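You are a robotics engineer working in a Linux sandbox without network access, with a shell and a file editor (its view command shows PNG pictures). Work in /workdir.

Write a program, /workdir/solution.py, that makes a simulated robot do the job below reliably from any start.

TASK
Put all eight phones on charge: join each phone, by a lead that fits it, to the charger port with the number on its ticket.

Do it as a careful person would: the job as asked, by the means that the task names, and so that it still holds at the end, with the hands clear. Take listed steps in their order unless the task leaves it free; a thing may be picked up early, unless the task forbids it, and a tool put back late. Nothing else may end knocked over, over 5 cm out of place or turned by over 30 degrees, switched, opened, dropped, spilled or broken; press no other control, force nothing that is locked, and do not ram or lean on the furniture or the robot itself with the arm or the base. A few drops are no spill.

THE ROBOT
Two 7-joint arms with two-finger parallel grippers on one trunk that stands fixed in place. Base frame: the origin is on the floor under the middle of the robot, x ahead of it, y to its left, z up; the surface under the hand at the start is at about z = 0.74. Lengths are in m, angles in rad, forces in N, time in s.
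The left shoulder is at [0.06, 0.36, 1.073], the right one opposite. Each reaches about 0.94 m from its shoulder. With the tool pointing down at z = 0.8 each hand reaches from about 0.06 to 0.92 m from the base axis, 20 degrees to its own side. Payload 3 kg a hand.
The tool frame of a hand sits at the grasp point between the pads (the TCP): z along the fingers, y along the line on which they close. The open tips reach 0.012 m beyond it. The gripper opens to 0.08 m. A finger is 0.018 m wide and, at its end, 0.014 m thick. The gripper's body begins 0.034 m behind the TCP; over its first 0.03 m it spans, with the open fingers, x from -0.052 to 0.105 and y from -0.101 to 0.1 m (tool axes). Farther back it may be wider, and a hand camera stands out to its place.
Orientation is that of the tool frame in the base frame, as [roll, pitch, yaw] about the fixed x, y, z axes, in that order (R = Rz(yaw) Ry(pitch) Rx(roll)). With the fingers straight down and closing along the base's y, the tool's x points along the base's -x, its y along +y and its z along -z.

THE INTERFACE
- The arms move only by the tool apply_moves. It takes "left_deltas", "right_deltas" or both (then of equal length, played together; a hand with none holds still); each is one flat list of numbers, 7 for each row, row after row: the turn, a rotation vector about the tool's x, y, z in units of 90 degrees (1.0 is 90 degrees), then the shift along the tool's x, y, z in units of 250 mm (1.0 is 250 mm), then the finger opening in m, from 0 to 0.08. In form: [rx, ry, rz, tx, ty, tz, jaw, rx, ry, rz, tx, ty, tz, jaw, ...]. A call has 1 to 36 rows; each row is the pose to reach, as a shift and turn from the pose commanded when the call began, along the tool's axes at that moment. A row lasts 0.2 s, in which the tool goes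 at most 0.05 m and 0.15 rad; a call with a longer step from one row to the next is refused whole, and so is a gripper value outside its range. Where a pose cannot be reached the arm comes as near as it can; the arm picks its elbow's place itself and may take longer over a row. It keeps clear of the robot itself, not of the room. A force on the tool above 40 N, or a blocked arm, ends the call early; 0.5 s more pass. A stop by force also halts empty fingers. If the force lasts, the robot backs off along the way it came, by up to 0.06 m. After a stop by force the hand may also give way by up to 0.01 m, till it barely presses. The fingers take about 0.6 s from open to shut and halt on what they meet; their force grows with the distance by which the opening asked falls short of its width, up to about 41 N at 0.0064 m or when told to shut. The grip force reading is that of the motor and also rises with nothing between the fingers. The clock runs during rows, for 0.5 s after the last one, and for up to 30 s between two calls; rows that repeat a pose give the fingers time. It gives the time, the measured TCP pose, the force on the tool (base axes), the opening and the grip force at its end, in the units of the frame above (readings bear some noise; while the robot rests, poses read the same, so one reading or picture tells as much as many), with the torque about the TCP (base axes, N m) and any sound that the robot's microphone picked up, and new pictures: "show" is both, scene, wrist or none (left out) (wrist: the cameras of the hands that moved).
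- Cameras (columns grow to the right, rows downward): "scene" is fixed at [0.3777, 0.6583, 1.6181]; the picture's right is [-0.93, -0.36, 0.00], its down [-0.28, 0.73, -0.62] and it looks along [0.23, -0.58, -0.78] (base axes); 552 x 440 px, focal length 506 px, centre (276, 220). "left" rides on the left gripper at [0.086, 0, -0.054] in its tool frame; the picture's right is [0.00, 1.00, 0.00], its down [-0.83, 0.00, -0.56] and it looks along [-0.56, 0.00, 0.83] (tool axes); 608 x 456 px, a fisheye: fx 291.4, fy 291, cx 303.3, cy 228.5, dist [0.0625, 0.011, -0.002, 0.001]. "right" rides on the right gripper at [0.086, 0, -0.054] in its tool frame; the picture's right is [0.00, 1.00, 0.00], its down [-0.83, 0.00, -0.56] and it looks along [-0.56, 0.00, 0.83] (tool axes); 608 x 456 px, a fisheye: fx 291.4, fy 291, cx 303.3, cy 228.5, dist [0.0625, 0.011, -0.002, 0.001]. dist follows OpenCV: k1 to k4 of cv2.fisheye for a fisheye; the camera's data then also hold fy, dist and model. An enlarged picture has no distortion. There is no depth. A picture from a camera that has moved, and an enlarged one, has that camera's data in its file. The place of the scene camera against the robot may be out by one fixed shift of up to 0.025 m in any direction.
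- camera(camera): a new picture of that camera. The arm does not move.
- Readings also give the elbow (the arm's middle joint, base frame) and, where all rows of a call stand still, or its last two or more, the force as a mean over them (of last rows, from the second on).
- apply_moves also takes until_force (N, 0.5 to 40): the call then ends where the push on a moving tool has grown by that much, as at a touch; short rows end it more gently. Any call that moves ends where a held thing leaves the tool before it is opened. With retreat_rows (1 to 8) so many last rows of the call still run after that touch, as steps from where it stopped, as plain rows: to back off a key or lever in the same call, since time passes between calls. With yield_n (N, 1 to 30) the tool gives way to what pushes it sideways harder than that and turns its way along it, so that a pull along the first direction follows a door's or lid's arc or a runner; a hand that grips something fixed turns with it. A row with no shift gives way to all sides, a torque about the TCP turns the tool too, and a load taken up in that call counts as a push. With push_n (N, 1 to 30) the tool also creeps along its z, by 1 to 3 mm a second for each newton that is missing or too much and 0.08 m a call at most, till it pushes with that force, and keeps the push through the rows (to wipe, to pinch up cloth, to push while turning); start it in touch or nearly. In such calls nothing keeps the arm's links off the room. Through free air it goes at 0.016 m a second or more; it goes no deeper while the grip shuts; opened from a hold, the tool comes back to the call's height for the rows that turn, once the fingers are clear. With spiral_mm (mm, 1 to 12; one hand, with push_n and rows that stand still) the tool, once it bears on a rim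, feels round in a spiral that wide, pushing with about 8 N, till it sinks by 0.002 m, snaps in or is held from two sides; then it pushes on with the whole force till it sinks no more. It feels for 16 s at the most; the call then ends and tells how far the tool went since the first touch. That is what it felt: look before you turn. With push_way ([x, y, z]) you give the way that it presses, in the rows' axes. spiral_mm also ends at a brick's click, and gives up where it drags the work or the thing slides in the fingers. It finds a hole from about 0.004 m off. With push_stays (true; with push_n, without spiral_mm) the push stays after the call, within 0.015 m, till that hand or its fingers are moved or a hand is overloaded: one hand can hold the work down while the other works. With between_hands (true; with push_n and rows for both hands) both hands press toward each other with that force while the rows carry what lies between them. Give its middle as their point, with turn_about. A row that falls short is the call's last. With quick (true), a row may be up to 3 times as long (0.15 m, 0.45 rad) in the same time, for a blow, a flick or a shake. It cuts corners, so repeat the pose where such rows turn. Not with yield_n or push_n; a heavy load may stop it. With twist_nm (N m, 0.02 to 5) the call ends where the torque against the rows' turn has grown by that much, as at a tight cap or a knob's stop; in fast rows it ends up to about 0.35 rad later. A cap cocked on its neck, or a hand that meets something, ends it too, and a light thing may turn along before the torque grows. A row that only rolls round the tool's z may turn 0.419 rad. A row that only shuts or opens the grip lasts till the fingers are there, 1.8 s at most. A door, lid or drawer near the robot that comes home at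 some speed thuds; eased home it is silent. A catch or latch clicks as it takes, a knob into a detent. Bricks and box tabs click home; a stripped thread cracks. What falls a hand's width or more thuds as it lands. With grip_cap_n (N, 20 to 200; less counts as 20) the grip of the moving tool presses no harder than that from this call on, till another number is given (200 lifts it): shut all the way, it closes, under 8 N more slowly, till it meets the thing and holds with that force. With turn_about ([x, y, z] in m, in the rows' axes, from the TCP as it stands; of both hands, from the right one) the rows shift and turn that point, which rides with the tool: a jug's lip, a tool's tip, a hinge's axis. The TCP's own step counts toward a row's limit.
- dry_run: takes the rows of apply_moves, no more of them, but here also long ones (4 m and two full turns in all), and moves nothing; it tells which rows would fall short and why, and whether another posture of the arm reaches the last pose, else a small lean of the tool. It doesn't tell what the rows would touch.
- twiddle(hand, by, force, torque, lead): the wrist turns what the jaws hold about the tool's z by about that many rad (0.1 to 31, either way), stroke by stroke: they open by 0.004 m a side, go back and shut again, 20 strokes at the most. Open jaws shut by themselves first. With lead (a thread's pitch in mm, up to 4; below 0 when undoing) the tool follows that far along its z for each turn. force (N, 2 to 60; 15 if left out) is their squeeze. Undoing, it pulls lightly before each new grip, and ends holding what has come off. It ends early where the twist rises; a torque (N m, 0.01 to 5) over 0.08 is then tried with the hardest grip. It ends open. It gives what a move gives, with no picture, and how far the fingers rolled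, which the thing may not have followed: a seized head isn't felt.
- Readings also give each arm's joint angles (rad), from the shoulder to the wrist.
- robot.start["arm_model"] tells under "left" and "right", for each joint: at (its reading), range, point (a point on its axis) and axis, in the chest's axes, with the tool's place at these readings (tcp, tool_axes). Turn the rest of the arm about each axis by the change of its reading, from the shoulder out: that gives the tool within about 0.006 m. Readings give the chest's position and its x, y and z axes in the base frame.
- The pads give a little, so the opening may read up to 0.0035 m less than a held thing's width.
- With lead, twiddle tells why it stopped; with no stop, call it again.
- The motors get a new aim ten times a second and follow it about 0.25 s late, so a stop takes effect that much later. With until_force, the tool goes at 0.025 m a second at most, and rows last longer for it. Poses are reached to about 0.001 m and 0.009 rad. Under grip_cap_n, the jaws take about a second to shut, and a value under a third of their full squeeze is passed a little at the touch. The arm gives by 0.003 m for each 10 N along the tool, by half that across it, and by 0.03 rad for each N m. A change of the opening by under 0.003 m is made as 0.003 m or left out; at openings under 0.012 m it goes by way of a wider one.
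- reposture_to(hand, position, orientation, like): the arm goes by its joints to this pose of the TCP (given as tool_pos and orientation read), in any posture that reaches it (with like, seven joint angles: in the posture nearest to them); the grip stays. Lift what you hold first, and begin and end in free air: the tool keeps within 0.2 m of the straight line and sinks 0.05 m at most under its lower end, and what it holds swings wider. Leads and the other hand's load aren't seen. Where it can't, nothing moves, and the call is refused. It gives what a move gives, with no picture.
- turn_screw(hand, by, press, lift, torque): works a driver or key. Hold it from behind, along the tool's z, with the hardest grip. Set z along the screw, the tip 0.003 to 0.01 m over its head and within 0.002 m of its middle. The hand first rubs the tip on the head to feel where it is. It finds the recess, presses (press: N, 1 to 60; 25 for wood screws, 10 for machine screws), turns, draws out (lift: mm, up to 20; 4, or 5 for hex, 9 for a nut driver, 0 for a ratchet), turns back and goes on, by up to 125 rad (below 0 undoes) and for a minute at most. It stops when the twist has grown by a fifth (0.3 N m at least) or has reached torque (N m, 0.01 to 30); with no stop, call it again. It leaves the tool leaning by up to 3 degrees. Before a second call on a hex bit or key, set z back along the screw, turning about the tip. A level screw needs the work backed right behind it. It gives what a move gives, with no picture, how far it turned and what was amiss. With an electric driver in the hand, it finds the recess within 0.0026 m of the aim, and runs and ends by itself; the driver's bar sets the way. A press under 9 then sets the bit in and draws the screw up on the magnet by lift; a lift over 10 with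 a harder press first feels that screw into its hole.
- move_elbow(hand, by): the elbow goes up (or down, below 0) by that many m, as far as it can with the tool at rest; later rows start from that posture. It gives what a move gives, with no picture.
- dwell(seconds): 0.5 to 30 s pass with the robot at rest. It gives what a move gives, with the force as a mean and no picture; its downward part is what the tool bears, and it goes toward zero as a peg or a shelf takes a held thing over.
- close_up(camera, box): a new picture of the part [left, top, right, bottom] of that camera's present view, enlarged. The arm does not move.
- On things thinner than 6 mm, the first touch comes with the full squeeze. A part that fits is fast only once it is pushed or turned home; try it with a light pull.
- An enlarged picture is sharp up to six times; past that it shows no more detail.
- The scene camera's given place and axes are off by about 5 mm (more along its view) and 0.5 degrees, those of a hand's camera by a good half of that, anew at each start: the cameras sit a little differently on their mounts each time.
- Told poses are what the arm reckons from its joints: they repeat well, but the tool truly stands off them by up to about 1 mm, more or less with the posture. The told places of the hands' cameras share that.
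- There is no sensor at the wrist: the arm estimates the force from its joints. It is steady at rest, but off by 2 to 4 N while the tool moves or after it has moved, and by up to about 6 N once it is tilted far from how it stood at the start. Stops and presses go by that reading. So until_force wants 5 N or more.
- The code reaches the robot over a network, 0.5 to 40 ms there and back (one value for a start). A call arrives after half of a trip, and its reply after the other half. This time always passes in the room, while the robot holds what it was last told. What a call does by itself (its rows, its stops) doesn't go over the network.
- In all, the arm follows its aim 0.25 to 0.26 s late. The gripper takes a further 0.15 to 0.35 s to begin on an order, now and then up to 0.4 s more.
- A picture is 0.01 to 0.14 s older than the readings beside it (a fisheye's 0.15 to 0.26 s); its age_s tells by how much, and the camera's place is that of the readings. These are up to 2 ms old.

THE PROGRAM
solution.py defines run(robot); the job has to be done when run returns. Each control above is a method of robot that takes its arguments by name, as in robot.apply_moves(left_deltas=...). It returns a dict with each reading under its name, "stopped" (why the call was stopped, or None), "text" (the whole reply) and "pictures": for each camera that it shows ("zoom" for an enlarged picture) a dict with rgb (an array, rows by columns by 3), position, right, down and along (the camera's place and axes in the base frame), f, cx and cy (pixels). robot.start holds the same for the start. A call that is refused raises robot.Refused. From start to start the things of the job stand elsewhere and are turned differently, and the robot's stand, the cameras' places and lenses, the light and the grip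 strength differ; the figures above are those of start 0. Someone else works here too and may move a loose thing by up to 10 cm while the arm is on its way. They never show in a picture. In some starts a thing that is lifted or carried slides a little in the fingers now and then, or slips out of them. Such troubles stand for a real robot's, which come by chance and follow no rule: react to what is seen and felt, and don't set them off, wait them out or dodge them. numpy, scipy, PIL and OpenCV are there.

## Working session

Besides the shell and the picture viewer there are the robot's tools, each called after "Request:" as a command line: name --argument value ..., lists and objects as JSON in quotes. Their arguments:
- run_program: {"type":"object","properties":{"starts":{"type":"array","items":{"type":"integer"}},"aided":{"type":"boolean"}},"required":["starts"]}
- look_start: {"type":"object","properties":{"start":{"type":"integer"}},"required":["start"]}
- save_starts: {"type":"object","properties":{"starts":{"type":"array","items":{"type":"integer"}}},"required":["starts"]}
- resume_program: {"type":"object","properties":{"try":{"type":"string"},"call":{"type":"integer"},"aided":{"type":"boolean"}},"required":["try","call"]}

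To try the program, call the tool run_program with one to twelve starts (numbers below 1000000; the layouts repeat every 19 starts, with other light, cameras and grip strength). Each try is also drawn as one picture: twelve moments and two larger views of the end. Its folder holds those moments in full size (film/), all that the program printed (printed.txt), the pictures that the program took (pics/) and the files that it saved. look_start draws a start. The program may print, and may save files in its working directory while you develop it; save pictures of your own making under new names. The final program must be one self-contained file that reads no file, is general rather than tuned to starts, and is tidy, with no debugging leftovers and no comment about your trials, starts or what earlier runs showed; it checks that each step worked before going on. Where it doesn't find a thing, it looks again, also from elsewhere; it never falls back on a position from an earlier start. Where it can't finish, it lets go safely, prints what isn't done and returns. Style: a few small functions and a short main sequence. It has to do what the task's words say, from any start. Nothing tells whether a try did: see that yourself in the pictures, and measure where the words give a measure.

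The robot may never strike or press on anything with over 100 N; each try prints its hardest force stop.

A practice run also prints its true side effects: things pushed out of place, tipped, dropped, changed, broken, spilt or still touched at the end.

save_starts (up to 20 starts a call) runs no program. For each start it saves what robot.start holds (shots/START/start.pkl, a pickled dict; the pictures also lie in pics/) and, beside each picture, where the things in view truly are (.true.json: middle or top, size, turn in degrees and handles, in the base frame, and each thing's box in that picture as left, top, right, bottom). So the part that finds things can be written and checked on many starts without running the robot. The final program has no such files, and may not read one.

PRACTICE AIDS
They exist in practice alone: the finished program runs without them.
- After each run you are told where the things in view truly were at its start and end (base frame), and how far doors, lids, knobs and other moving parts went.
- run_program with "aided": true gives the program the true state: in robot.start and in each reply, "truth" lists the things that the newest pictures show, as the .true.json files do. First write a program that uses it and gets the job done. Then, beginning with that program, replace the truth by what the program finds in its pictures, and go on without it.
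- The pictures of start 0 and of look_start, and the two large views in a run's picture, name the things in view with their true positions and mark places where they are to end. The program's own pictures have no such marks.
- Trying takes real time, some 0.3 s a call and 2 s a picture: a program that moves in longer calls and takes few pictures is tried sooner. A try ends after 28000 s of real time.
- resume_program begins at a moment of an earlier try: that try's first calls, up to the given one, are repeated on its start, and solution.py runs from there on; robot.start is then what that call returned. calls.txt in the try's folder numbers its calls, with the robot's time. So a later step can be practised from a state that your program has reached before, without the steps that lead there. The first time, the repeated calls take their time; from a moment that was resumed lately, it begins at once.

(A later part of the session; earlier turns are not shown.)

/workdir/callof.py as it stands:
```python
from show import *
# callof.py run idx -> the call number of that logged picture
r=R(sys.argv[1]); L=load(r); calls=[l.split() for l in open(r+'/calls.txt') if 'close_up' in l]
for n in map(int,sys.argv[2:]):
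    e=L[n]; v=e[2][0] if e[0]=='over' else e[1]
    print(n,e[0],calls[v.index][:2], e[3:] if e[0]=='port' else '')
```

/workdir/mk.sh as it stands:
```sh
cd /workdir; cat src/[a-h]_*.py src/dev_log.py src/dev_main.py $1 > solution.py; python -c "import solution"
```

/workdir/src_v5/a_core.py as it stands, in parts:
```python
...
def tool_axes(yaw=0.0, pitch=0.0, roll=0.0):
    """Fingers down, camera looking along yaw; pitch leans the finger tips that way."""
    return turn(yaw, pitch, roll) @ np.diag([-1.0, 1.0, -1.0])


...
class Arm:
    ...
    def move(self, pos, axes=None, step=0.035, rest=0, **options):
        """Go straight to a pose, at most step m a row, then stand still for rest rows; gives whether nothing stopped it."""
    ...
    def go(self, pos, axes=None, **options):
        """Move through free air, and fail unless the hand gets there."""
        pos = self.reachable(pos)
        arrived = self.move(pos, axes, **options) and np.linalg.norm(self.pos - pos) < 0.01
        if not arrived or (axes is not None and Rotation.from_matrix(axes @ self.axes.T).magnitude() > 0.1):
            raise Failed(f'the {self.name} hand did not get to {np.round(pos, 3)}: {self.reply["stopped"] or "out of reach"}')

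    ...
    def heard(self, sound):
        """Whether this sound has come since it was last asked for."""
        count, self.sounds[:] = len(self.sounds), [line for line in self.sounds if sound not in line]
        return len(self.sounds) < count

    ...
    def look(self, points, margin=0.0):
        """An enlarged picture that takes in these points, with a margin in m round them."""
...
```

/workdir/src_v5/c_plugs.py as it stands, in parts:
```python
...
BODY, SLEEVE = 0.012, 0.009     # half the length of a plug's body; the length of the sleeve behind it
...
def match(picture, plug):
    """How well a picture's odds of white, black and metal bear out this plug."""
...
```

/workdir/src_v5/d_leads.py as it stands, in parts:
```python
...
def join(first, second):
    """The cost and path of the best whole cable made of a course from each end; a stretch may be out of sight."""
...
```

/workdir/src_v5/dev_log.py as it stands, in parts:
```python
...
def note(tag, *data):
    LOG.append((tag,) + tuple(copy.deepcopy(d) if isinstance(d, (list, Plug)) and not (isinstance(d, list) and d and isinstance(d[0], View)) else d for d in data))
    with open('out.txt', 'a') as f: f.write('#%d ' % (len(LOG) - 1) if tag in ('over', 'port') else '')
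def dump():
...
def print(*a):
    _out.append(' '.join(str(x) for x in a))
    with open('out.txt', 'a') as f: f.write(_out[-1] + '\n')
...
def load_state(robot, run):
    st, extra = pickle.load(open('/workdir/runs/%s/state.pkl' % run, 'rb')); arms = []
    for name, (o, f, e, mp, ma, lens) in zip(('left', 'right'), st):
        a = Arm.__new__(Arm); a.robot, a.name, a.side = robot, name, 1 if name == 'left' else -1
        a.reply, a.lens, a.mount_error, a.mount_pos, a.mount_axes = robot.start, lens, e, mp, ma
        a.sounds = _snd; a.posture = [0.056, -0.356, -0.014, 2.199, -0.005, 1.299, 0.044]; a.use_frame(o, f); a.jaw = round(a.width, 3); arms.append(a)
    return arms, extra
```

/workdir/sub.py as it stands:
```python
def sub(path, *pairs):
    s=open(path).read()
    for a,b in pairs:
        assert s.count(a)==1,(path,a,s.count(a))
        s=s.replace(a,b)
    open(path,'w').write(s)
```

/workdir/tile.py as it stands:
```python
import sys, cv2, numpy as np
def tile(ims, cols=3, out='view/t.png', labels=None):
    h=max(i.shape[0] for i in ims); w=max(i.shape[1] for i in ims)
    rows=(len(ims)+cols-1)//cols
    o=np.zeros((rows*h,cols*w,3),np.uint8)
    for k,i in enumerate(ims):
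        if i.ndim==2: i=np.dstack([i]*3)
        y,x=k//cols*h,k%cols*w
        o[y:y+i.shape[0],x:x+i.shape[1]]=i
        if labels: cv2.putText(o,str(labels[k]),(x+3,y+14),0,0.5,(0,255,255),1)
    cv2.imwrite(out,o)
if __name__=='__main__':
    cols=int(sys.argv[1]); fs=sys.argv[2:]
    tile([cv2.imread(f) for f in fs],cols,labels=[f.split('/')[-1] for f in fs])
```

View /workdir/view/t.png

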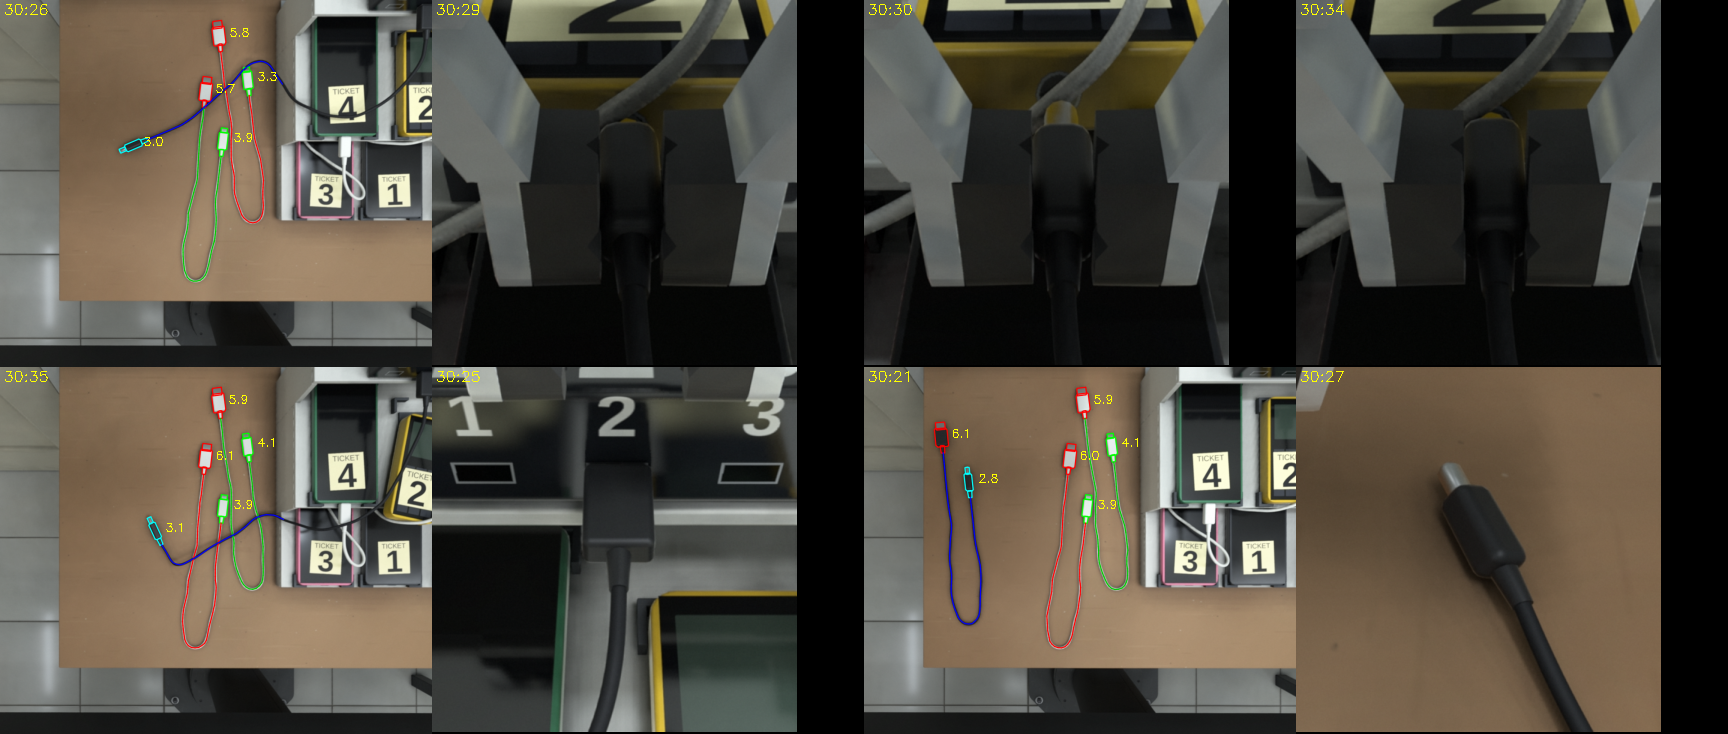

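```bash
cd /workdir; cat src/x_setup.py src/x_exp18.py src/x_t.py; python callof.py 030_start30 28 30; grep -h " port \[" runs/030_start*/out.txt runs/028_start*/out.txt | sed 's/.*port //' | awk '{print}' | python -c "
import sys,re,numpy as np
rows=[]
for l in sys.stdin:
    m=re.match(r'\[(.*)\] (\S+) lift (\S+) (\S+)',l)
    rows.append([*map(float,m[1].split()),float(m[2]),float(m[3]),float(m[4])])
r=np.array(rows)
for name,sel in (('C',(r[:,5]>0.0105)&(r[:,5]<0.0116)),('round',r[:,5]<0.0095)):
    a=r[sel]; print(name,len(a)); print(' '.join('%.1f/%.1f:%.2f'%(x[1],x[2],x[3]) for x in a[np.argsort(a[:,3])]))
"
```

```text
def setup(robot, run, side, done):
    arms, numbers = load_state(robot, run); arm = arms[side < 0]
    slots = [4, 5, 0, 1] if arm.side > 0 else [7, 6, 3, 2]
    phones = [Phone(numbers[s], 'round' if numbers[s] in (2, 6) else 'C', SLOTS[s] + UP * (0.0077 if numbers[s] in (2, 6) else 0.0053)) for s in slots]
    for ph in phones:
        for e in range(done.get(ph.number, 0)): ph.seated[e] = True
    return arms, arm, phones

def run(robot):
    arms, numbers = load_state(robot, '030_start32'); arm, helper = arms; arm.jaw = 0
    middle = np.array([-0.0068, 0, 0.0074]); port = np.array([0.1, 0.0433, 0.0819])
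    try:
        helper.go(np.array([0.16, -0.17, 0.25]), tool_axes(np.pi / 2, 0.2), rest=2)
        for pitch, dy, dz, force, step, far in TRIALS:
            axes = tool_axes(0, np.radians(pitch))
            at_mouth = port + np.array([0, dy, dz]) / 1e3 - axes @ (middle - [BODY + 0.009, 0, 0])
            arm.go(at_mouth - [0.003, 0, 0], axes, step=0.003)
            arm.move(at_mouth + [far, 0, 0], axes, until_force=force, step=step)
            print(pitch, dy, dz, force, step, arm.reply['stopped'] is not None, (1e3 * (arm.pos - at_mouth)).round(1), arm.force.round(0), arm.sounds)
            note('side', helper.look([[0.09, 0.02, 0.075], [0.225, 0.07, 0.09]], 0.008))
            if arm.sounds or not arm.reply['stopped']: break
            arm.move(at_mouth - [0.009, 0, 0], axes, step=0.003)
    finally: dump()
import os
def _next():
    n = int(open('/workdir/counter.txt').read()); open('/workdir/counter.txt', 'w').write(str(n + 1)); return n
class _T:
    def __iter__(self):
        p, dy, dz = [(0, .7, 2.3), (-3, .7, 2.3), (0, .7, -1.5), (3, .7, 1.2), (-3, .7, -1.5), (0, .7, 3.2)][_next()]
        yield p, dy, dz, 24, 0.001, 0.018
TRIALS = _T()
28 port ['180', '349.4'] (array([0.0629, 0.0446, 0.0884]), array([[-1.    , -0.0024,  0.001 ],
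       [-0.0024,  1.    ,  0.0056],
       [-0.001 ,  0.0056, -1.    ]]), array([-0.0071, -0.    ,  0.008 ]), array([0.1   , 0.0441, 0.0811]))
30 port ['192', '369.6'] (array([0.0627, 0.0446, 0.0891]), array([[-1.    ,  0.0008,  0.    ],
       [ 0.0008,  1.    ,  0.0036],
       [ 0.    ,  0.0036, -1.    ]]), array([-0.0071, -0.    ,  0.008 ]), array([0.1   , 0.0441, 0.0811]))
C 59
-0.1/-0.3:0.12 -0.4/-0.1:0.14 1.5/0.6:0.16 0.1/-0.1:0.20 -4.8/-5.0:0.22 -1.7/-4.4:0.30 0.1/-0.0:0.31 -0.2/-0.1:0.31 0.2/0.5:0.32 0.5/-4.1:0.33 -0.1/-0.4:0.35 -4.6/-4.9:0.36 -0.8/0.5:0.36 -0.2/0.0:0.36 0.2/-0.2:0.38 1.1/-4.0:0.38 -0.2/-0.0:0.38 0.2/0.2:0.39 -2.1/-4.4:0.40 -1.3/-4.9:0.41 0.0/-0.2:0.41 -0.1/-0.0:0.41 0.0/-0.1:0.41 0.0/-0.3:0.41 0.1/0.0:0.43 0.2/0.3:0.43 -0.0/-0.0:0.44 0.5/0.4:0.44 -0.2/0.2:0.44 -0.2/-0.1:0.45 0.2/0.0:0.46 -0.2/-0.0:0.46 0.0/-0.3:0.47 -0.0/0.4:0.47 0.1/0.3:0.47 0.0/-0.1:0.47 0.1/-0.3:0.48 0.5/0.6:0.48 0.3/0.1:0.49 -0.2/-0.2:0.49 0.1/0.1:0.49 -0.3/-0.2:0.49 -0.0/-0.9:0.50 -0.3/-0.3:0.52 0.5/0.1:0.53 -0.3/0.3:0.55 0.1/-0.3:0.57 0.2/0.1:0.58 0.1/0.0:0.59 0.2/-0.4:0.60 -0.2/-0.0:0.61 -0.1/0.2:0.61 -0.2/-0.1:0.61 -0.3/-0.2:0.62 0.6/-0.1:0.64 0.1/-0.3:0.65 0.1/0.2:0.68 -0.1/0.1:0.69 -0.1/0.1:0.73
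round 75
1.8/-1.7:0.07 -5.0/-1.6:0.07 1.5/3.4:0.07 1.4/-1.7:0.08 -1.2/-0.1:0.09 -1.2/0.1:0.10 -4.1/0.4:0.10 -0.8/0.2:0.10 5.0/5.0:0.10 5.0/5.0:0.10 4.1/2.6:0.10 -4.3/-1.3:0.11 -0.9/-0.0:0.11 -0.9/-0.2:0.11 0.3/-2.5:0.11 -3.9/0.7:0.11 -1.3/-0.1:0.11 -3.6/2.8:0.11 -1.2/0.1:0.11 -4.3/3.5:0.12 -4.8/3.0:0.12 -4.5/3.1:0.12 -4.7/3.2:0.12 -4.7/3.2:0.12 -4.7/-0.3:0.12 -1.4/-1.5:0.12 -3.1/-1.4:0.12 3.9/3.2:0.12 -0.8/-0.1:0.12 4.8/4.9:0.12 5.0/4.2:0.12 5.0/4.2:0.12 -1.1/-0.2:0.12 -1.3/0.7:0.12 -5.0/-5.0:0.12 -3.0/5.0:0.13 -4.3/3.6:0.13 -0.0/-3.2:0.13 -5.0/-0.3:0.13 2.7/4.8:0.13 2.9/-1.2:0.13 -4.1/-0.3:0.13 -4.4/3.6:0.13 -4.3/3.5:0.13 -4.2/3.7:0.13 4.8/-0.5:0.14 -2.8/4.7:0.14 4.4/5.0:0.14 0.7/0.0:0.15 -3.7/3.0:0.15 -2.5/-0.7:0.16 3.6/5.0:0.16 -0.1/-0.3:0.16 -4.1/-0.2:0.16 -3.2/-0.7:0.16 -2.2/-1.6:0.16 -2.2/-1.5:0.16 -0.1/-0.2:0.16 -3.7/-0.8:0.17 0.1/0.1:0.17 -0.1/-0.2:0.18 0.3/0.1:0.19 1.5/-1.1:0.21 0.4/-0.1:0.21 -0.2/0.4:0.21 0.2/-0.1:0.22 0.1/-0.3:0.23 0.4/-0.6:0.24 0.2/0.3:0.24 -0.1/0.1:0.26 -0.2/0.2:0.27 -0.1/0.1:0.30 0.2/-0.1:0.30 0.5/0.0:0.32 -0.3/0.0:0.33
```

```bash
cd /workdir; cat > src/x_exp19.py <<'E'

def run(robot):
    arms, numbers = load_state(robot, '030_start32'); arm, helper = arms; arm.jaw = 0
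    middle = np.array([-0.0068, 0, 0.0074]); port = np.array([0.1, 0.0433, 0.0819])
    def side(): note('side', helper.look([[0.07, 0.02, 0.075], [0.26, 0.07, 0.1]], 0.008))
    try:
        helper.go(np.array([0.16, -0.17, 0.25]), tool_axes(np.pi / 2, 0.2), rest=2)
        axes = tool_axes(0, 0)
        at_mouth = port + np.array([0, 0.7, 2.3]) / 1e3 - axes @ (middle - [BODY + 0.009, 0, 0])
        arm.go(at_mouth - [0.003, 0, 0], axes, step=0.003)
        for far, dz in ((0.018, 0), (0.03, -0.002), (0.045, -0.002), (0.06, -0.002)):
            arm.move(at_mouth + [far, 0, dz], axes, until_force=24, step=0.001)
            print(far, arm.reply['stopped'] is not None, (1e3 * (arm.pos - at_mouth)).round(1), arm.force.round(0), arm.sounds)
            side()
            if arm.sounds or arm.reply['stopped']: break
    finally: dump()
E
sh mk.sh src/x_exp19.py
```

```text
(no output)
```

Request:
resume_program --try "030_start32" --call 348

```text
start 32: the program ran to its end; ended at 792 s after 4 calls; force stops 0; side effects: cs lead6 b is still touched; picture: runs/038_start32/film.png
truly, at the start (base frame, m): short white lead middle [0.669, 0.354, 0.745]; white usb a plug middle [0.825, 0.338, 0.744], turned -99.0 degrees; white usb c plug middle [0.754, 0.316, 0.743], turned -99.0 degrees; short white lead middle [0.577, -0.3, 0.743]; white usb a plug middle [0.73, -0.32, 0.744], turned -99.0 degrees; white usb c plug middle [0.672, -0.327, 0.743], turned -101.0 degrees; short black lead middle [0.541, 0.35, 0.742]; black usb a plug middle [0.699, 0.367, 0.744], turned -89.0 degrees; black round plug middle [0.635, 0.334, 0.745], turned -89.0 degrees; short white lead middle [0.606, -0.359, 0.742]; white usb a plug middle [0.765, -0.355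, 0.744], turned -93.0 degrees; white usb c plug middle [0.697, -0.383, 0.743], turned -93.0 degrees; short white lead middle [0.606, 0.343, 0.745]; white usb a plug middle [0.763, 0.363, 0.744], turned -91.0 degrees; white usb c plug middle [0.696, 0.333, 0.743], turned -91.0 degrees; short black lead middle [0.602, -0.259, 0.743]
truly, at the end (base frame, m): short white lead middle [0.718, 0.263, 0.79]; white usb a plug middle [0.785, 0.087, 0.876], turned -92.0 degrees; white usb c plug middle [0.676, 0.484, 0.735], turned 6.0 degrees; short white lead middle [0.577, -0.3, 0.743]; white usb a plug middle [0.73, -0.32, 0.744], turned -99.0 degrees; white usb c plug middle [0.672, -0.327, 0.743], turned -101.0 degrees; short black lead middle [0.657, 0.091, 0.822]; black usb a plug middle [0.785, 0.055, 0.876], turned -91.0 degrees; black round plug middle [0.664, 0.019, 0.822], turned -90.0 degrees; short white lead middle [0.606, -0.359, 0.742]; white usb a plug middle [0.765, -0.355, 0.744], turned -93.0 degrees; white usb c plug middle [0.697, -0.383, 0.743], turned -93.0 degrees; short white lead middle [0.528, 0.158, 0.751]; white usb a plug middle [0.631, 0.342, 0.744], turned -30.0 degrees; white usb c plug middle [0.562, 0.019, 0.769], turned 90.0 degrees; short black lead middle [0.602, -0.259, 0.743]
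```

```bash
cd /workdir; cat runs/038_start32/out.txt; cat > t1.py <<'E'
import sys,glob,cv2
from tile import tile
fs=sorted(glob.glob(f'/workdir/runs/{sys.argv[1]}*/pics/*_zoom.png'),key=lambda f:int(f.split('/')[-1].split('_')[0]))
k=float(sys.argv[3]); lo=int(sys.argv[4]) if len(sys.argv)>4 else 0
tile([cv2.resize(cv2.imread(f)[::-1,::-1],None,fx=k,fy=k,interpolation=cv2.INTER_AREA) for f in fs[lo:]],int(sys.argv[2]))
E
python t1.py 038 3 0.8
```

```text
0.018 False [10.5 -0.6 -1.2] [-22.   1.   7.] ['heard: snap']
```

View /workdir/view/t.png

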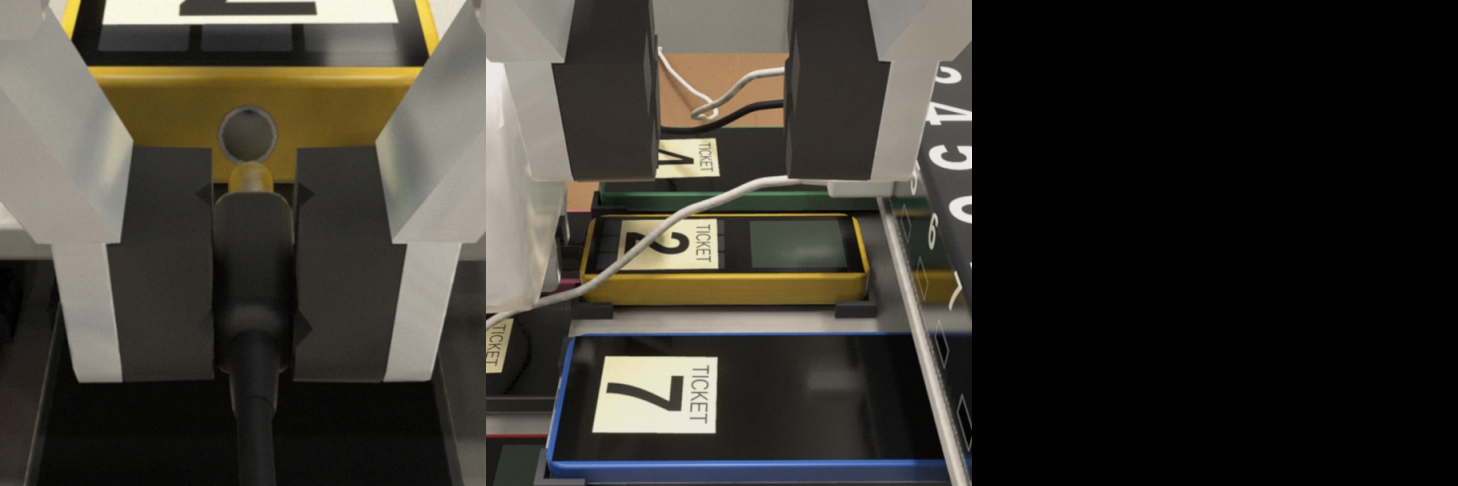

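```bash
cd /workdir; sed -i 's/0.7, 2.3\]/0.7, 3.0]/; s/(0.03, -0.002), (0.045, -0.002), (0.06, -0.002)/(0.03, -0.003), (0.045, -0.003), (0.06, -0.003)/' src/x_exp19.py; sh mk.sh src/x_exp19.py
```

```text
(no output)
```

Request:
resume_program --try "030_start32" --call 348

```text
start 32: the program ran to its end; ended at 792 s after 4 calls; force stops 0; side effects: cs lead6 b is still touched; picture: runs/039_start32/film.png
truly, at the start (base frame, m): short white lead middle [0.669, 0.354, 0.745]; white usb a plug middle [0.825, 0.338, 0.744], turned -99.0 degrees; white usb c plug middle [0.754, 0.316, 0.743], turned -99.0 degrees; short white lead middle [0.577, -0.3, 0.743]; white usb a plug middle [0.73, -0.32, 0.744], turned -99.0 degrees; white usb c plug middle [0.672, -0.327, 0.743], turned -101.0 degrees; short black lead middle [0.541, 0.35, 0.742]; black usb a plug middle [0.699, 0.367, 0.744], turned -89.0 degrees; black round plug middle [0.635, 0.334, 0.745], turned -89.0 degrees; short white lead middle [0.606, -0.359, 0.742]; white usb a plug middle [0.765, -0.355, 0.744], turned -93.0 degrees; white usb c plug middle [0.697, -0.383, 0.743], turned -93.0 degrees; short white lead middle [0.606, 0.343, 0.745]; white usb a plug middle [0.763, 0.363, 0.744], turned -91.0 degrees; white usb c plug middle [0.696, 0.333, 0.743], turned -91.0 degrees; short black lead middle [0.602, -0.259, 0.743]
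truly, at the end (base frame, m): short white lead middle [0.718, 0.263, 0.79]; white usb a plug middle [0.785, 0.087, 0.876], turned -92.0 degrees; white usb c plug middle [0.676, 0.484, 0.735], turned 6.0 degrees; short white lead middle [0.577, -0.3, 0.743]; white usb a plug middle [0.73, -0.32, 0.744], turned -99.0 degrees; white usb c plug middle [0.672, -0.327, 0.743], turned -101.0 degrees; short black lead middle [0.657, 0.091, 0.822]; black usb a plug middle [0.785, 0.055, 0.876], turned -91.0 degrees; black round plug middle [0.664, 0.019, 0.822], turned -90.0 degrees; short white lead middle [0.606, -0.359, 0.742]; white usb a plug middle [0.765, -0.355, 0.744], turned -93.0 degrees; white usb c plug middle [0.697, -0.383, 0.743], turned -93.0 degrees; short white lead middle [0.528, 0.158, 0.751]; white usb a plug middle [0.631, 0.342, 0.744], turned -30.0 degrees; white usb c plug middle [0.562, 0.019, 0.769], turned 90.0 degrees; short black lead middle [0.602, -0.259, 0.743]
```

```bash
cd /workdir; cat runs/039_start32/out.txt; python t1.py 039 3 0.7 1
```

```text
0.018 False [10.5 -0.5 -1.9] [-19.   0.   1.] ['heard: snap']
```

View /workdir/view/t.png

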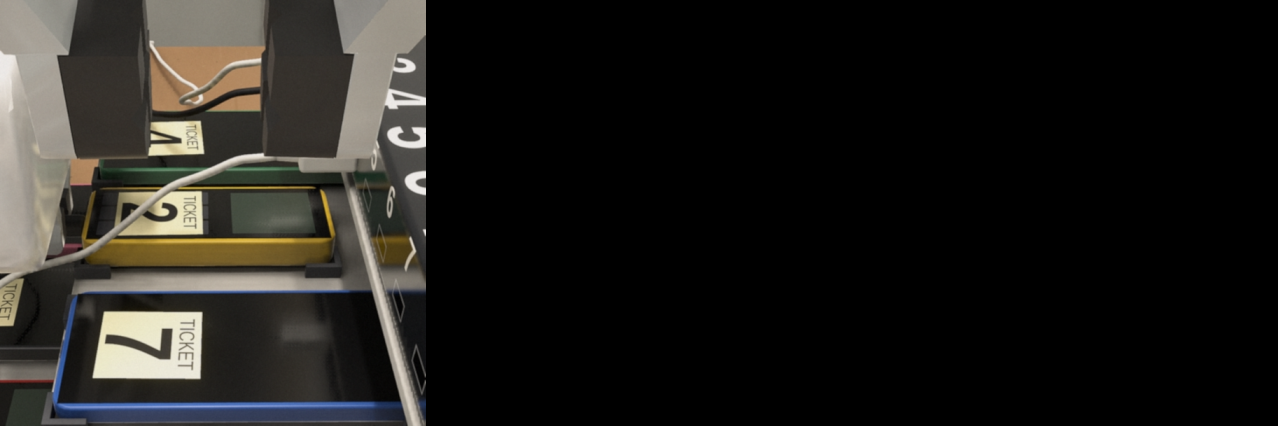

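```bash
cd /workdir; for r in 032 033 034 035 036 037; do echo $r; cat runs/${r}_start32/out.txt; done; tail -6 runs/039_start32/calls.txt | cut -c1-200; tail -5 runs/033_start32/calls.txt | cut -c1-200; ls runs/039_start32; tail -16 solution.py
```

```text
032
d -1 False [-0.3 -0.   0.7] [ 1. -2.  1.] []
d 1 False [ 0.5  0.1 -0.8] [-0. -2. -0.] []
d 2 False [1.9 0.1 0. ] [-2. -2.  1.] []
d 3 False [ 2.9 -0.4  0.1] [-3. -3.  0.] []
d 4 False [ 3.7 -0.   0.1] [-3. -2.  0.] []
d 5 False [ 4.  -0.  -0.4] [-6. -2.  1.] []
d 6 False [ 5.  -0.   0.1] [-11.  -2.   2.] []
d 7 False [ 6.1 -0.4 -0.4] [-13.   1.   1.] []
d 8 False [ 7.3 -0.1  0. ] [-14.  -2.   1.] []
d 10 False [ 9.7 -0.3 -0.3] [-15.  -2.  -1.] ['heard: snap']
033
0 0.7 1.2 24 0.001 False [10.5 -1.1 -1. ] [-20.   0.   4.] ['heard: snap']
034
0 0.7 2.3 24 0.001 False [17.7  0.3 -0.3] [-0. -3.  1.] []
035
-3 0.7 2.3 24 0.001 False [18.3  1.3 -0.1] [-0. -3.  1.] []
036
0 0.7 -1.5 24 0.001 True [10.3 -0.6  1.3] [-5. -2.  5.] ['heard: snap']
037
3 0.7 1.2 24 0.001 True [ 9.3 -0.6 -0.8] [-1. -2.  0.] ['heard: snap']
347 782.2 s apply_moves
348 782.4 s close_up
349 785.9 s apply_moves
350 787.0 s apply_moves
351 791.8 s apply_moves
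352 791.8 s close_up
348 782.4 s close_up
349 785.9 s apply_moves
350 787.0 s apply_moves
351 791.8 s apply_moves
352 791.8 s close_up
calls.txt
film
film.png
log.pkl
out.txt
pics
printed.txt
solution.py

def run(robot):
    arms, numbers = load_state(robot, '030_start32'); arm, helper = arms; arm.jaw = 0
    middle = np.array([-0.0068, 0, 0.0074]); port = np.array([0.1, 0.0433, 0.0819])
    def side(): note('side', helper.look([[0.07, 0.02, 0.075], [0.26, 0.07, 0.1]], 0.008))
    try:
        helper.go(np.array([0.16, -0.17, 0.25]), tool_axes(np.pi / 2, 0.2), rest=2)
        axes = tool_axes(0, 0)
        at_mouth = port + np.array([0, 0.7, 3.0]) / 1e3 - axes @ (middle - [BODY + 0.009, 0, 0])
        arm.go(at_mouth - [0.003, 0, 0], axes, step=0.003)
        for far, dz in ((0.018, 0), (0.03, -0.003), (0.045, -0.003), (0.06, -0.003)):
            arm.move(at_mouth + [far, 0, dz], axes, until_force=24, step=0.001)
            print(far, arm.reply['stopped'] is not None, (1e3 * (arm.pos - at_mouth)).round(1), arm.force.round(0), arm.sounds)
            side()
            if arm.sounds or arm.reply['stopped']: break
    finally: dump()
```

```bash
cd /workdir; python lg.py 030_start28 | grep -n "NOSNAP1[0-9]" | head -2 | cut -c1-250; cat > src/x_exp19.py <<'E'

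def run(robot):
    arms, numbers = load_state(robot, '030_start32'); arm, helper = arms; arm.jaw = 0
    middle = np.array([-0.0068, 0, 0.0074]); port = np.array([0.1, 0.0433, 0.0819])
    def side(): note('side', helper.look([[0.07, 0.02, 0.075], [0.26, 0.07, 0.1]], 0.008))
    try:
        helper.go(np.array([0.16, -0.17, 0.25]), tool_axes(np.pi / 2, 0.2), rest=2)
        for pitch, dz in [(0, -0.6)] * 3 + [(-3, -0.6)] * 2 + [(3, -0.6)] * 3 + [(5, -0.6)] * 3 + [(0, 1.2)] * 3 + [(3, 1.2)] * 3 + [(0, 2.3)] * 5 + [(4, 2.3)] * 5:
            axes = tool_axes(0, np.radians(pitch))
            at_mouth = port + np.array([0, 0.7, dz]) / 1e3 - axes @ (middle - [BODY + 0.009, 0, 0])
            arm.go(at_mouth - [0.009, 0, 0], axes, step=0.003)
            arm.go(at_mouth - [0.004, 0, 0], axes, step=0.003)
            out = []
            for force in (8, 24):
                arm.move(at_mouth + [0.018, 0, 0], axes, until_force=force, step=0.001)
                out += [int(arm.reply['stopped'] is not None), (1e3 * (arm.pos - at_mouth)).round(1)]
            snap = arm.heard('snap'); print(pitch, dz, *out, snap)
            if not snap and not arm.reply['stopped']:
                side()
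                for far in (0.03, 0.045, 0.06):
                    arm.move(at_mouth + [far, 0, -dz / 1e3], axes, until_force=24, step=0.001)
                    print(far, arm.reply['stopped'] is not None, (1e3 * (arm.pos - at_mouth)).round(1), arm.force.round(0), arm.sounds); side()
                    if arm.heard('snap') or arm.reply['stopped']: break
                break
            arm.move(arm.pos - [0.02, 0, 0], step=0.002, rest=1); arm.heard('pop')
        side(); note('g', arm.look(arm.pos + arm.axes @ [-0.006, 0, 0.008], 0.026))
    finally: dump()
E
sh mk.sh src/x_exp19.py
```

```text
22:#107 t1290 A*r GRIP(0.09,-0.40,-1.51) r r1.51 s0.38 w8.5 #109 L-1.2 NOSNAP16.8 NOSNAP16.8 #111 L-1.2 NOSNAP16.9 NOSNAP17. H hw8.5 rw8.5 #115 L-1.8 NOSNAP16.1 NOSNAP16.1 | the round plug for ticket 6 did not snap in put
23:#117 t1420 A*r GRIP(0.08,-0.36,-0.45) r s0.36 w8.5 #119 L-1.0 NOSNAP16.4 NOSNAP16.4 #121 L-0.8 NOSNAP16.5 NOSNAP16.5 H hw8.5 rw8.5 #125 L-0.6 NOSNAP16.3 NOSNAP16.3 | the round plug for ticket 6 did not snap in put
```

Request:
resume_program --try "030_start32" --call 348

```text
start 32: the program ran to its end; ended at 927 s after 70 calls; force stops 1, the hardest at 43 N; side effects: cs lead6 b is still touched; picture: runs/040_start32/film.png
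truly, at the start (base frame, m): short white lead middle [0.669, 0.354, 0.745]; white usb a plug middle [0.825, 0.338, 0.744], turned -99.0 degrees; white usb c plug middle [0.754, 0.316, 0.743], turned -99.0 degrees; short white lead middle [0.577, -0.3, 0.743]; white usb a plug middle [0.73, -0.32, 0.744], turned -99.0 degrees; white usb c plug middle [0.672, -0.327, 0.743], turned -101.0 degrees; short black lead middle [0.541, 0.35, 0.742]; black usb a plug middle [0.699, 0.367, 0.744], turned -89.0 degrees; black round plug middle [0.635, 0.334, 0.745], turned -89.0 degrees; short white lead middle [0.606, -0.359, 0.742]; white usb a plug middle [0.765, -0.355, 0.744], turned -93.0 degrees; white usb c plug middle [0.697, -0.383, 0.743], turned -93.0 degrees; short white lead middle [0.606, 0.343, 0.745]; white usb a plug middle [0.763, 0.363, 0.744], turned -91.0 degrees; white usb c plug middle [0.696, 0.333, 0.743], turned -91.0 degrees; short black lead middle [0.602, -0.259, 0.743]
truly, at the end (base frame, m): short white lead middle [0.718, 0.263, 0.79]; white usb a plug middle [0.785, 0.087, 0.876], turned -92.0 degrees; short white lead middle [0.577, -0.3, 0.743]; white usb a plug middle [0.73, -0.32, 0.744], turned -99.0 degrees; white usb c plug middle [0.672, -0.327, 0.743], turned -101.0 degrees; short black lead middle [0.652, 0.091, 0.821]; black usb a plug middle [0.785, 0.055, 0.876], turned -91.0 degrees; black round plug middle [0.663, 0.019, 0.821], turned -90.0 degrees; short white lead middle [0.606, -0.359, 0.742]; white usb a plug middle [0.765, -0.355, 0.744], turned -93.0 degrees; white usb c plug middle [0.697, -0.383, 0.743], turned -93.0 degrees; short white lead middle [0.528, 0.158, 0.751]; white usb a plug middle [0.631, 0.342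, 0.744], turned -30.0 degrees; white usb c plug middle [0.562, 0.019, 0.769], turned 90.0 degrees; short black lead middle [0.602, -0.259, 0.743]; black usb a plug middle [0.762, -0.242, 0.744], turned -90.0 degrees
```

```bash
cd /workdir; grep -v "heard: pop" runs/040_start32/out.txt; python t1.py 040 3 0.7 1
```

```text
0 -0.6 1 [ 3.6 -0.5  0.6] 0 [10.4 -1.   0.5] True
0 -0.6 1 [ 5.9 -0.6  0.4] 1 [10.4 -0.6  0.5] True
0 -0.6 1 [ 4.5 -0.7  0.3] 1 [10.4 -1.1  0.6] True
-3 -0.6 1 [ 4.3 -0.6  0.2] 0 [10.4 -0.7  0.2] True
-3 -0.6 1 [ 4.6 -0.9  0.2] 1 [10.6 -0.6  0.5] True
3 -0.6 1 [ 4.3 -0.7  0.2] 1 [ 6.5 -0.6  0.4] False
3 -0.6 1 [ 4.2 -0.6 -0. ] 1 [ 5.4 -0.7  0.1] False
3 -0.6 1 [ 3.9 -0.6 -0. ] 1 [ 5.5 -0.6  0.3] False
5 -0.6 1 [ 3.8 -0.4 -0. ] 1 [ 5.  -0.9 -0.1] False
5 -0.6 1 [ 3.7 -0.4 -0.4] 1 [ 5.  -0.7  0.2] False
5 -0.6 1 [ 3.9 -0.8 -0.4] 1 [ 4.9 -0.7 -0.1] False
0 1.2 1 [ 4.3 -0.6 -0.7] 0 [10.4 -0.8 -1.4] True
0 1.2 1 [ 3.  -0.8  2. ] 0 [10.3 -1.3 -1.8] False
0.03 True [10.5 -1.3 -1.6] [-6. -1.  5.] []
```

View /workdir/view/t.png

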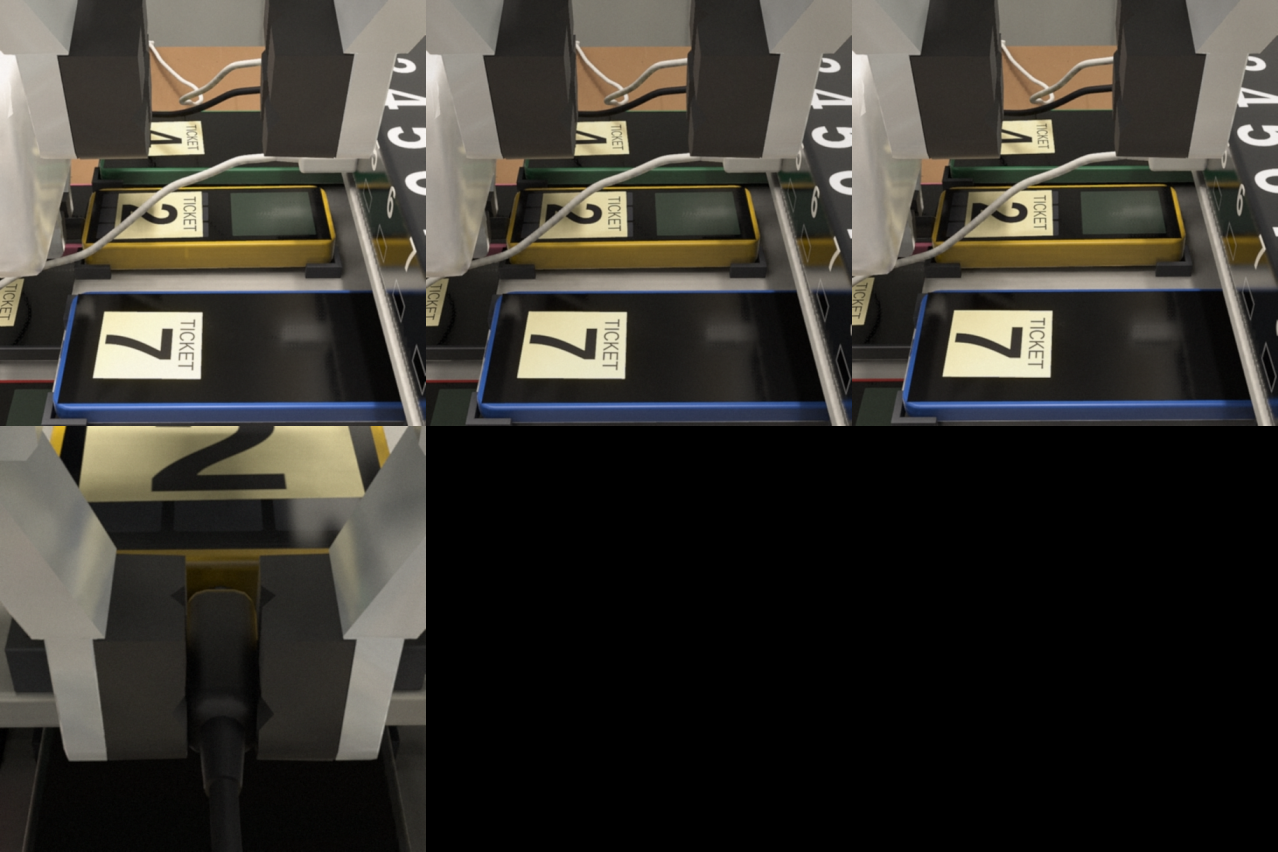

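```bash
cd /workdir; python - <<'E'
from sub import sub
sub('src/x_exp19.py',("[(0, -0.6)] * 3 + [(-3, -0.6)] * 2 + [(3, -0.6)] * 3 + [(5, -0.6)] * 3 + [(0, 1.2)] * 3 + [(3, 1.2)] * 3 + [(0, 2.3)] * 5 + [(4, 2.3)] * 5","[(-5, -0.6)] * 2 + [(-2, -1.6)] * 2 + [(-2, 0.6)] * 3 + [(0, 2.3)] * 6 + [(-3, 2.3)] * 5 + [(0, 3.5)] * 5"),
("if not snap and not arm.reply['stopped']:","if (arm.pos - at_mouth)[0] > 0.014:"),("for force in (8, 24):","for force in (24,):"),
("arm.move(arm.pos - [0.02, 0, 0], step=0.002, rest=1); arm.heard('pop')","arm.move(arm.pos - [0.022, 0, 0], step=0.002, rest=1); arm.heard('pop')"))
E
sh mk.sh src/x_exp19.py
```

```text
(no output)
```

Request:
resume_program --try "030_start32" --call 348

```text
start 32: the program ran to its end; ended at 835 s after 25 calls; force stops 0; side effects: cs lead6 b is still touched; picture: runs/041_start32/film.png
truly, at the start (base frame, m): short white lead middle [0.669, 0.354, 0.745]; white usb a plug middle [0.825, 0.338, 0.744], turned -99.0 degrees; white usb c plug middle [0.754, 0.316, 0.743], turned -99.0 degrees; short white lead middle [0.577, -0.3, 0.743]; white usb a plug middle [0.73, -0.32, 0.744], turned -99.0 degrees; white usb c plug middle [0.672, -0.327, 0.743], turned -101.0 degrees; short black lead middle [0.541, 0.35, 0.742]; black usb a plug middle [0.699, 0.367, 0.744], turned -89.0 degrees; black round plug middle [0.635, 0.334, 0.745], turned -89.0 degrees; short white lead middle [0.606, -0.359, 0.742]; white usb a plug middle [0.765, -0.355, 0.744], turned -93.0 degrees; white usb c plug middle [0.697, -0.383, 0.743], turned -93.0 degrees; short white lead middle [0.606, 0.343, 0.745]; white usb a plug middle [0.763, 0.363, 0.744], turned -91.0 degrees; white usb c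 plug middle [0.696, 0.333, 0.743], turned -91.0 degrees; short black lead middle [0.602, -0.259, 0.743]
truly, at the end (base frame, m): short white lead middle [0.718, 0.263, 0.79]; white usb a plug middle [0.785, 0.087, 0.876], turned -92.0 degrees; short white lead middle [0.577, -0.3, 0.743]; white usb a plug middle [0.73, -0.32, 0.744], turned -99.0 degrees; white usb c plug middle [0.672, -0.327, 0.743], turned -101.0 degrees; short black lead middle [0.655, 0.091, 0.822]; black usb a plug middle [0.785, 0.055, 0.876], turned -91.0 degrees; black round plug middle [0.67, 0.021, 0.823], turned -90.0 degrees; short white lead middle [0.606, -0.359, 0.742]; white usb a plug middle [0.765, -0.355, 0.744], turned -93.0 degrees; white usb c plug middle [0.697, -0.383, 0.743], turned -93.0 degrees; short white lead middle [0.528, 0.158, 0.751]; white usb a plug middle [0.631, 0.342, 0.744], turned -30.0 degrees; white usb c plug middle [0.562, 0.019, 0.769], turned 90.0 degrees; short black lead middle [0.602, -0.259, 0.743]; black usb a plug middle [0.762, -0.242, 0.744], turned -90.0 degrees
```

```bash
cd /workdir; grep -v "heard: pop" runs/041_start32/out.txt; python t1.py 041 3 0.7 1
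```

```text
-5 -0.6 1 [10.2 -0.6  0.1] True
-5 -0.6 1 [10.4 -0.7  0. ] True
-2 -1.6 1 [10.5 -0.8  1.2] True
-2 -1.6 1 [10.6 -0.6  0.6] True
-2 0.6 0 [16.8  0.3  0. ] False
0.03 True [16.8  0.5  0.3] [-1. -1.  0.] []
```

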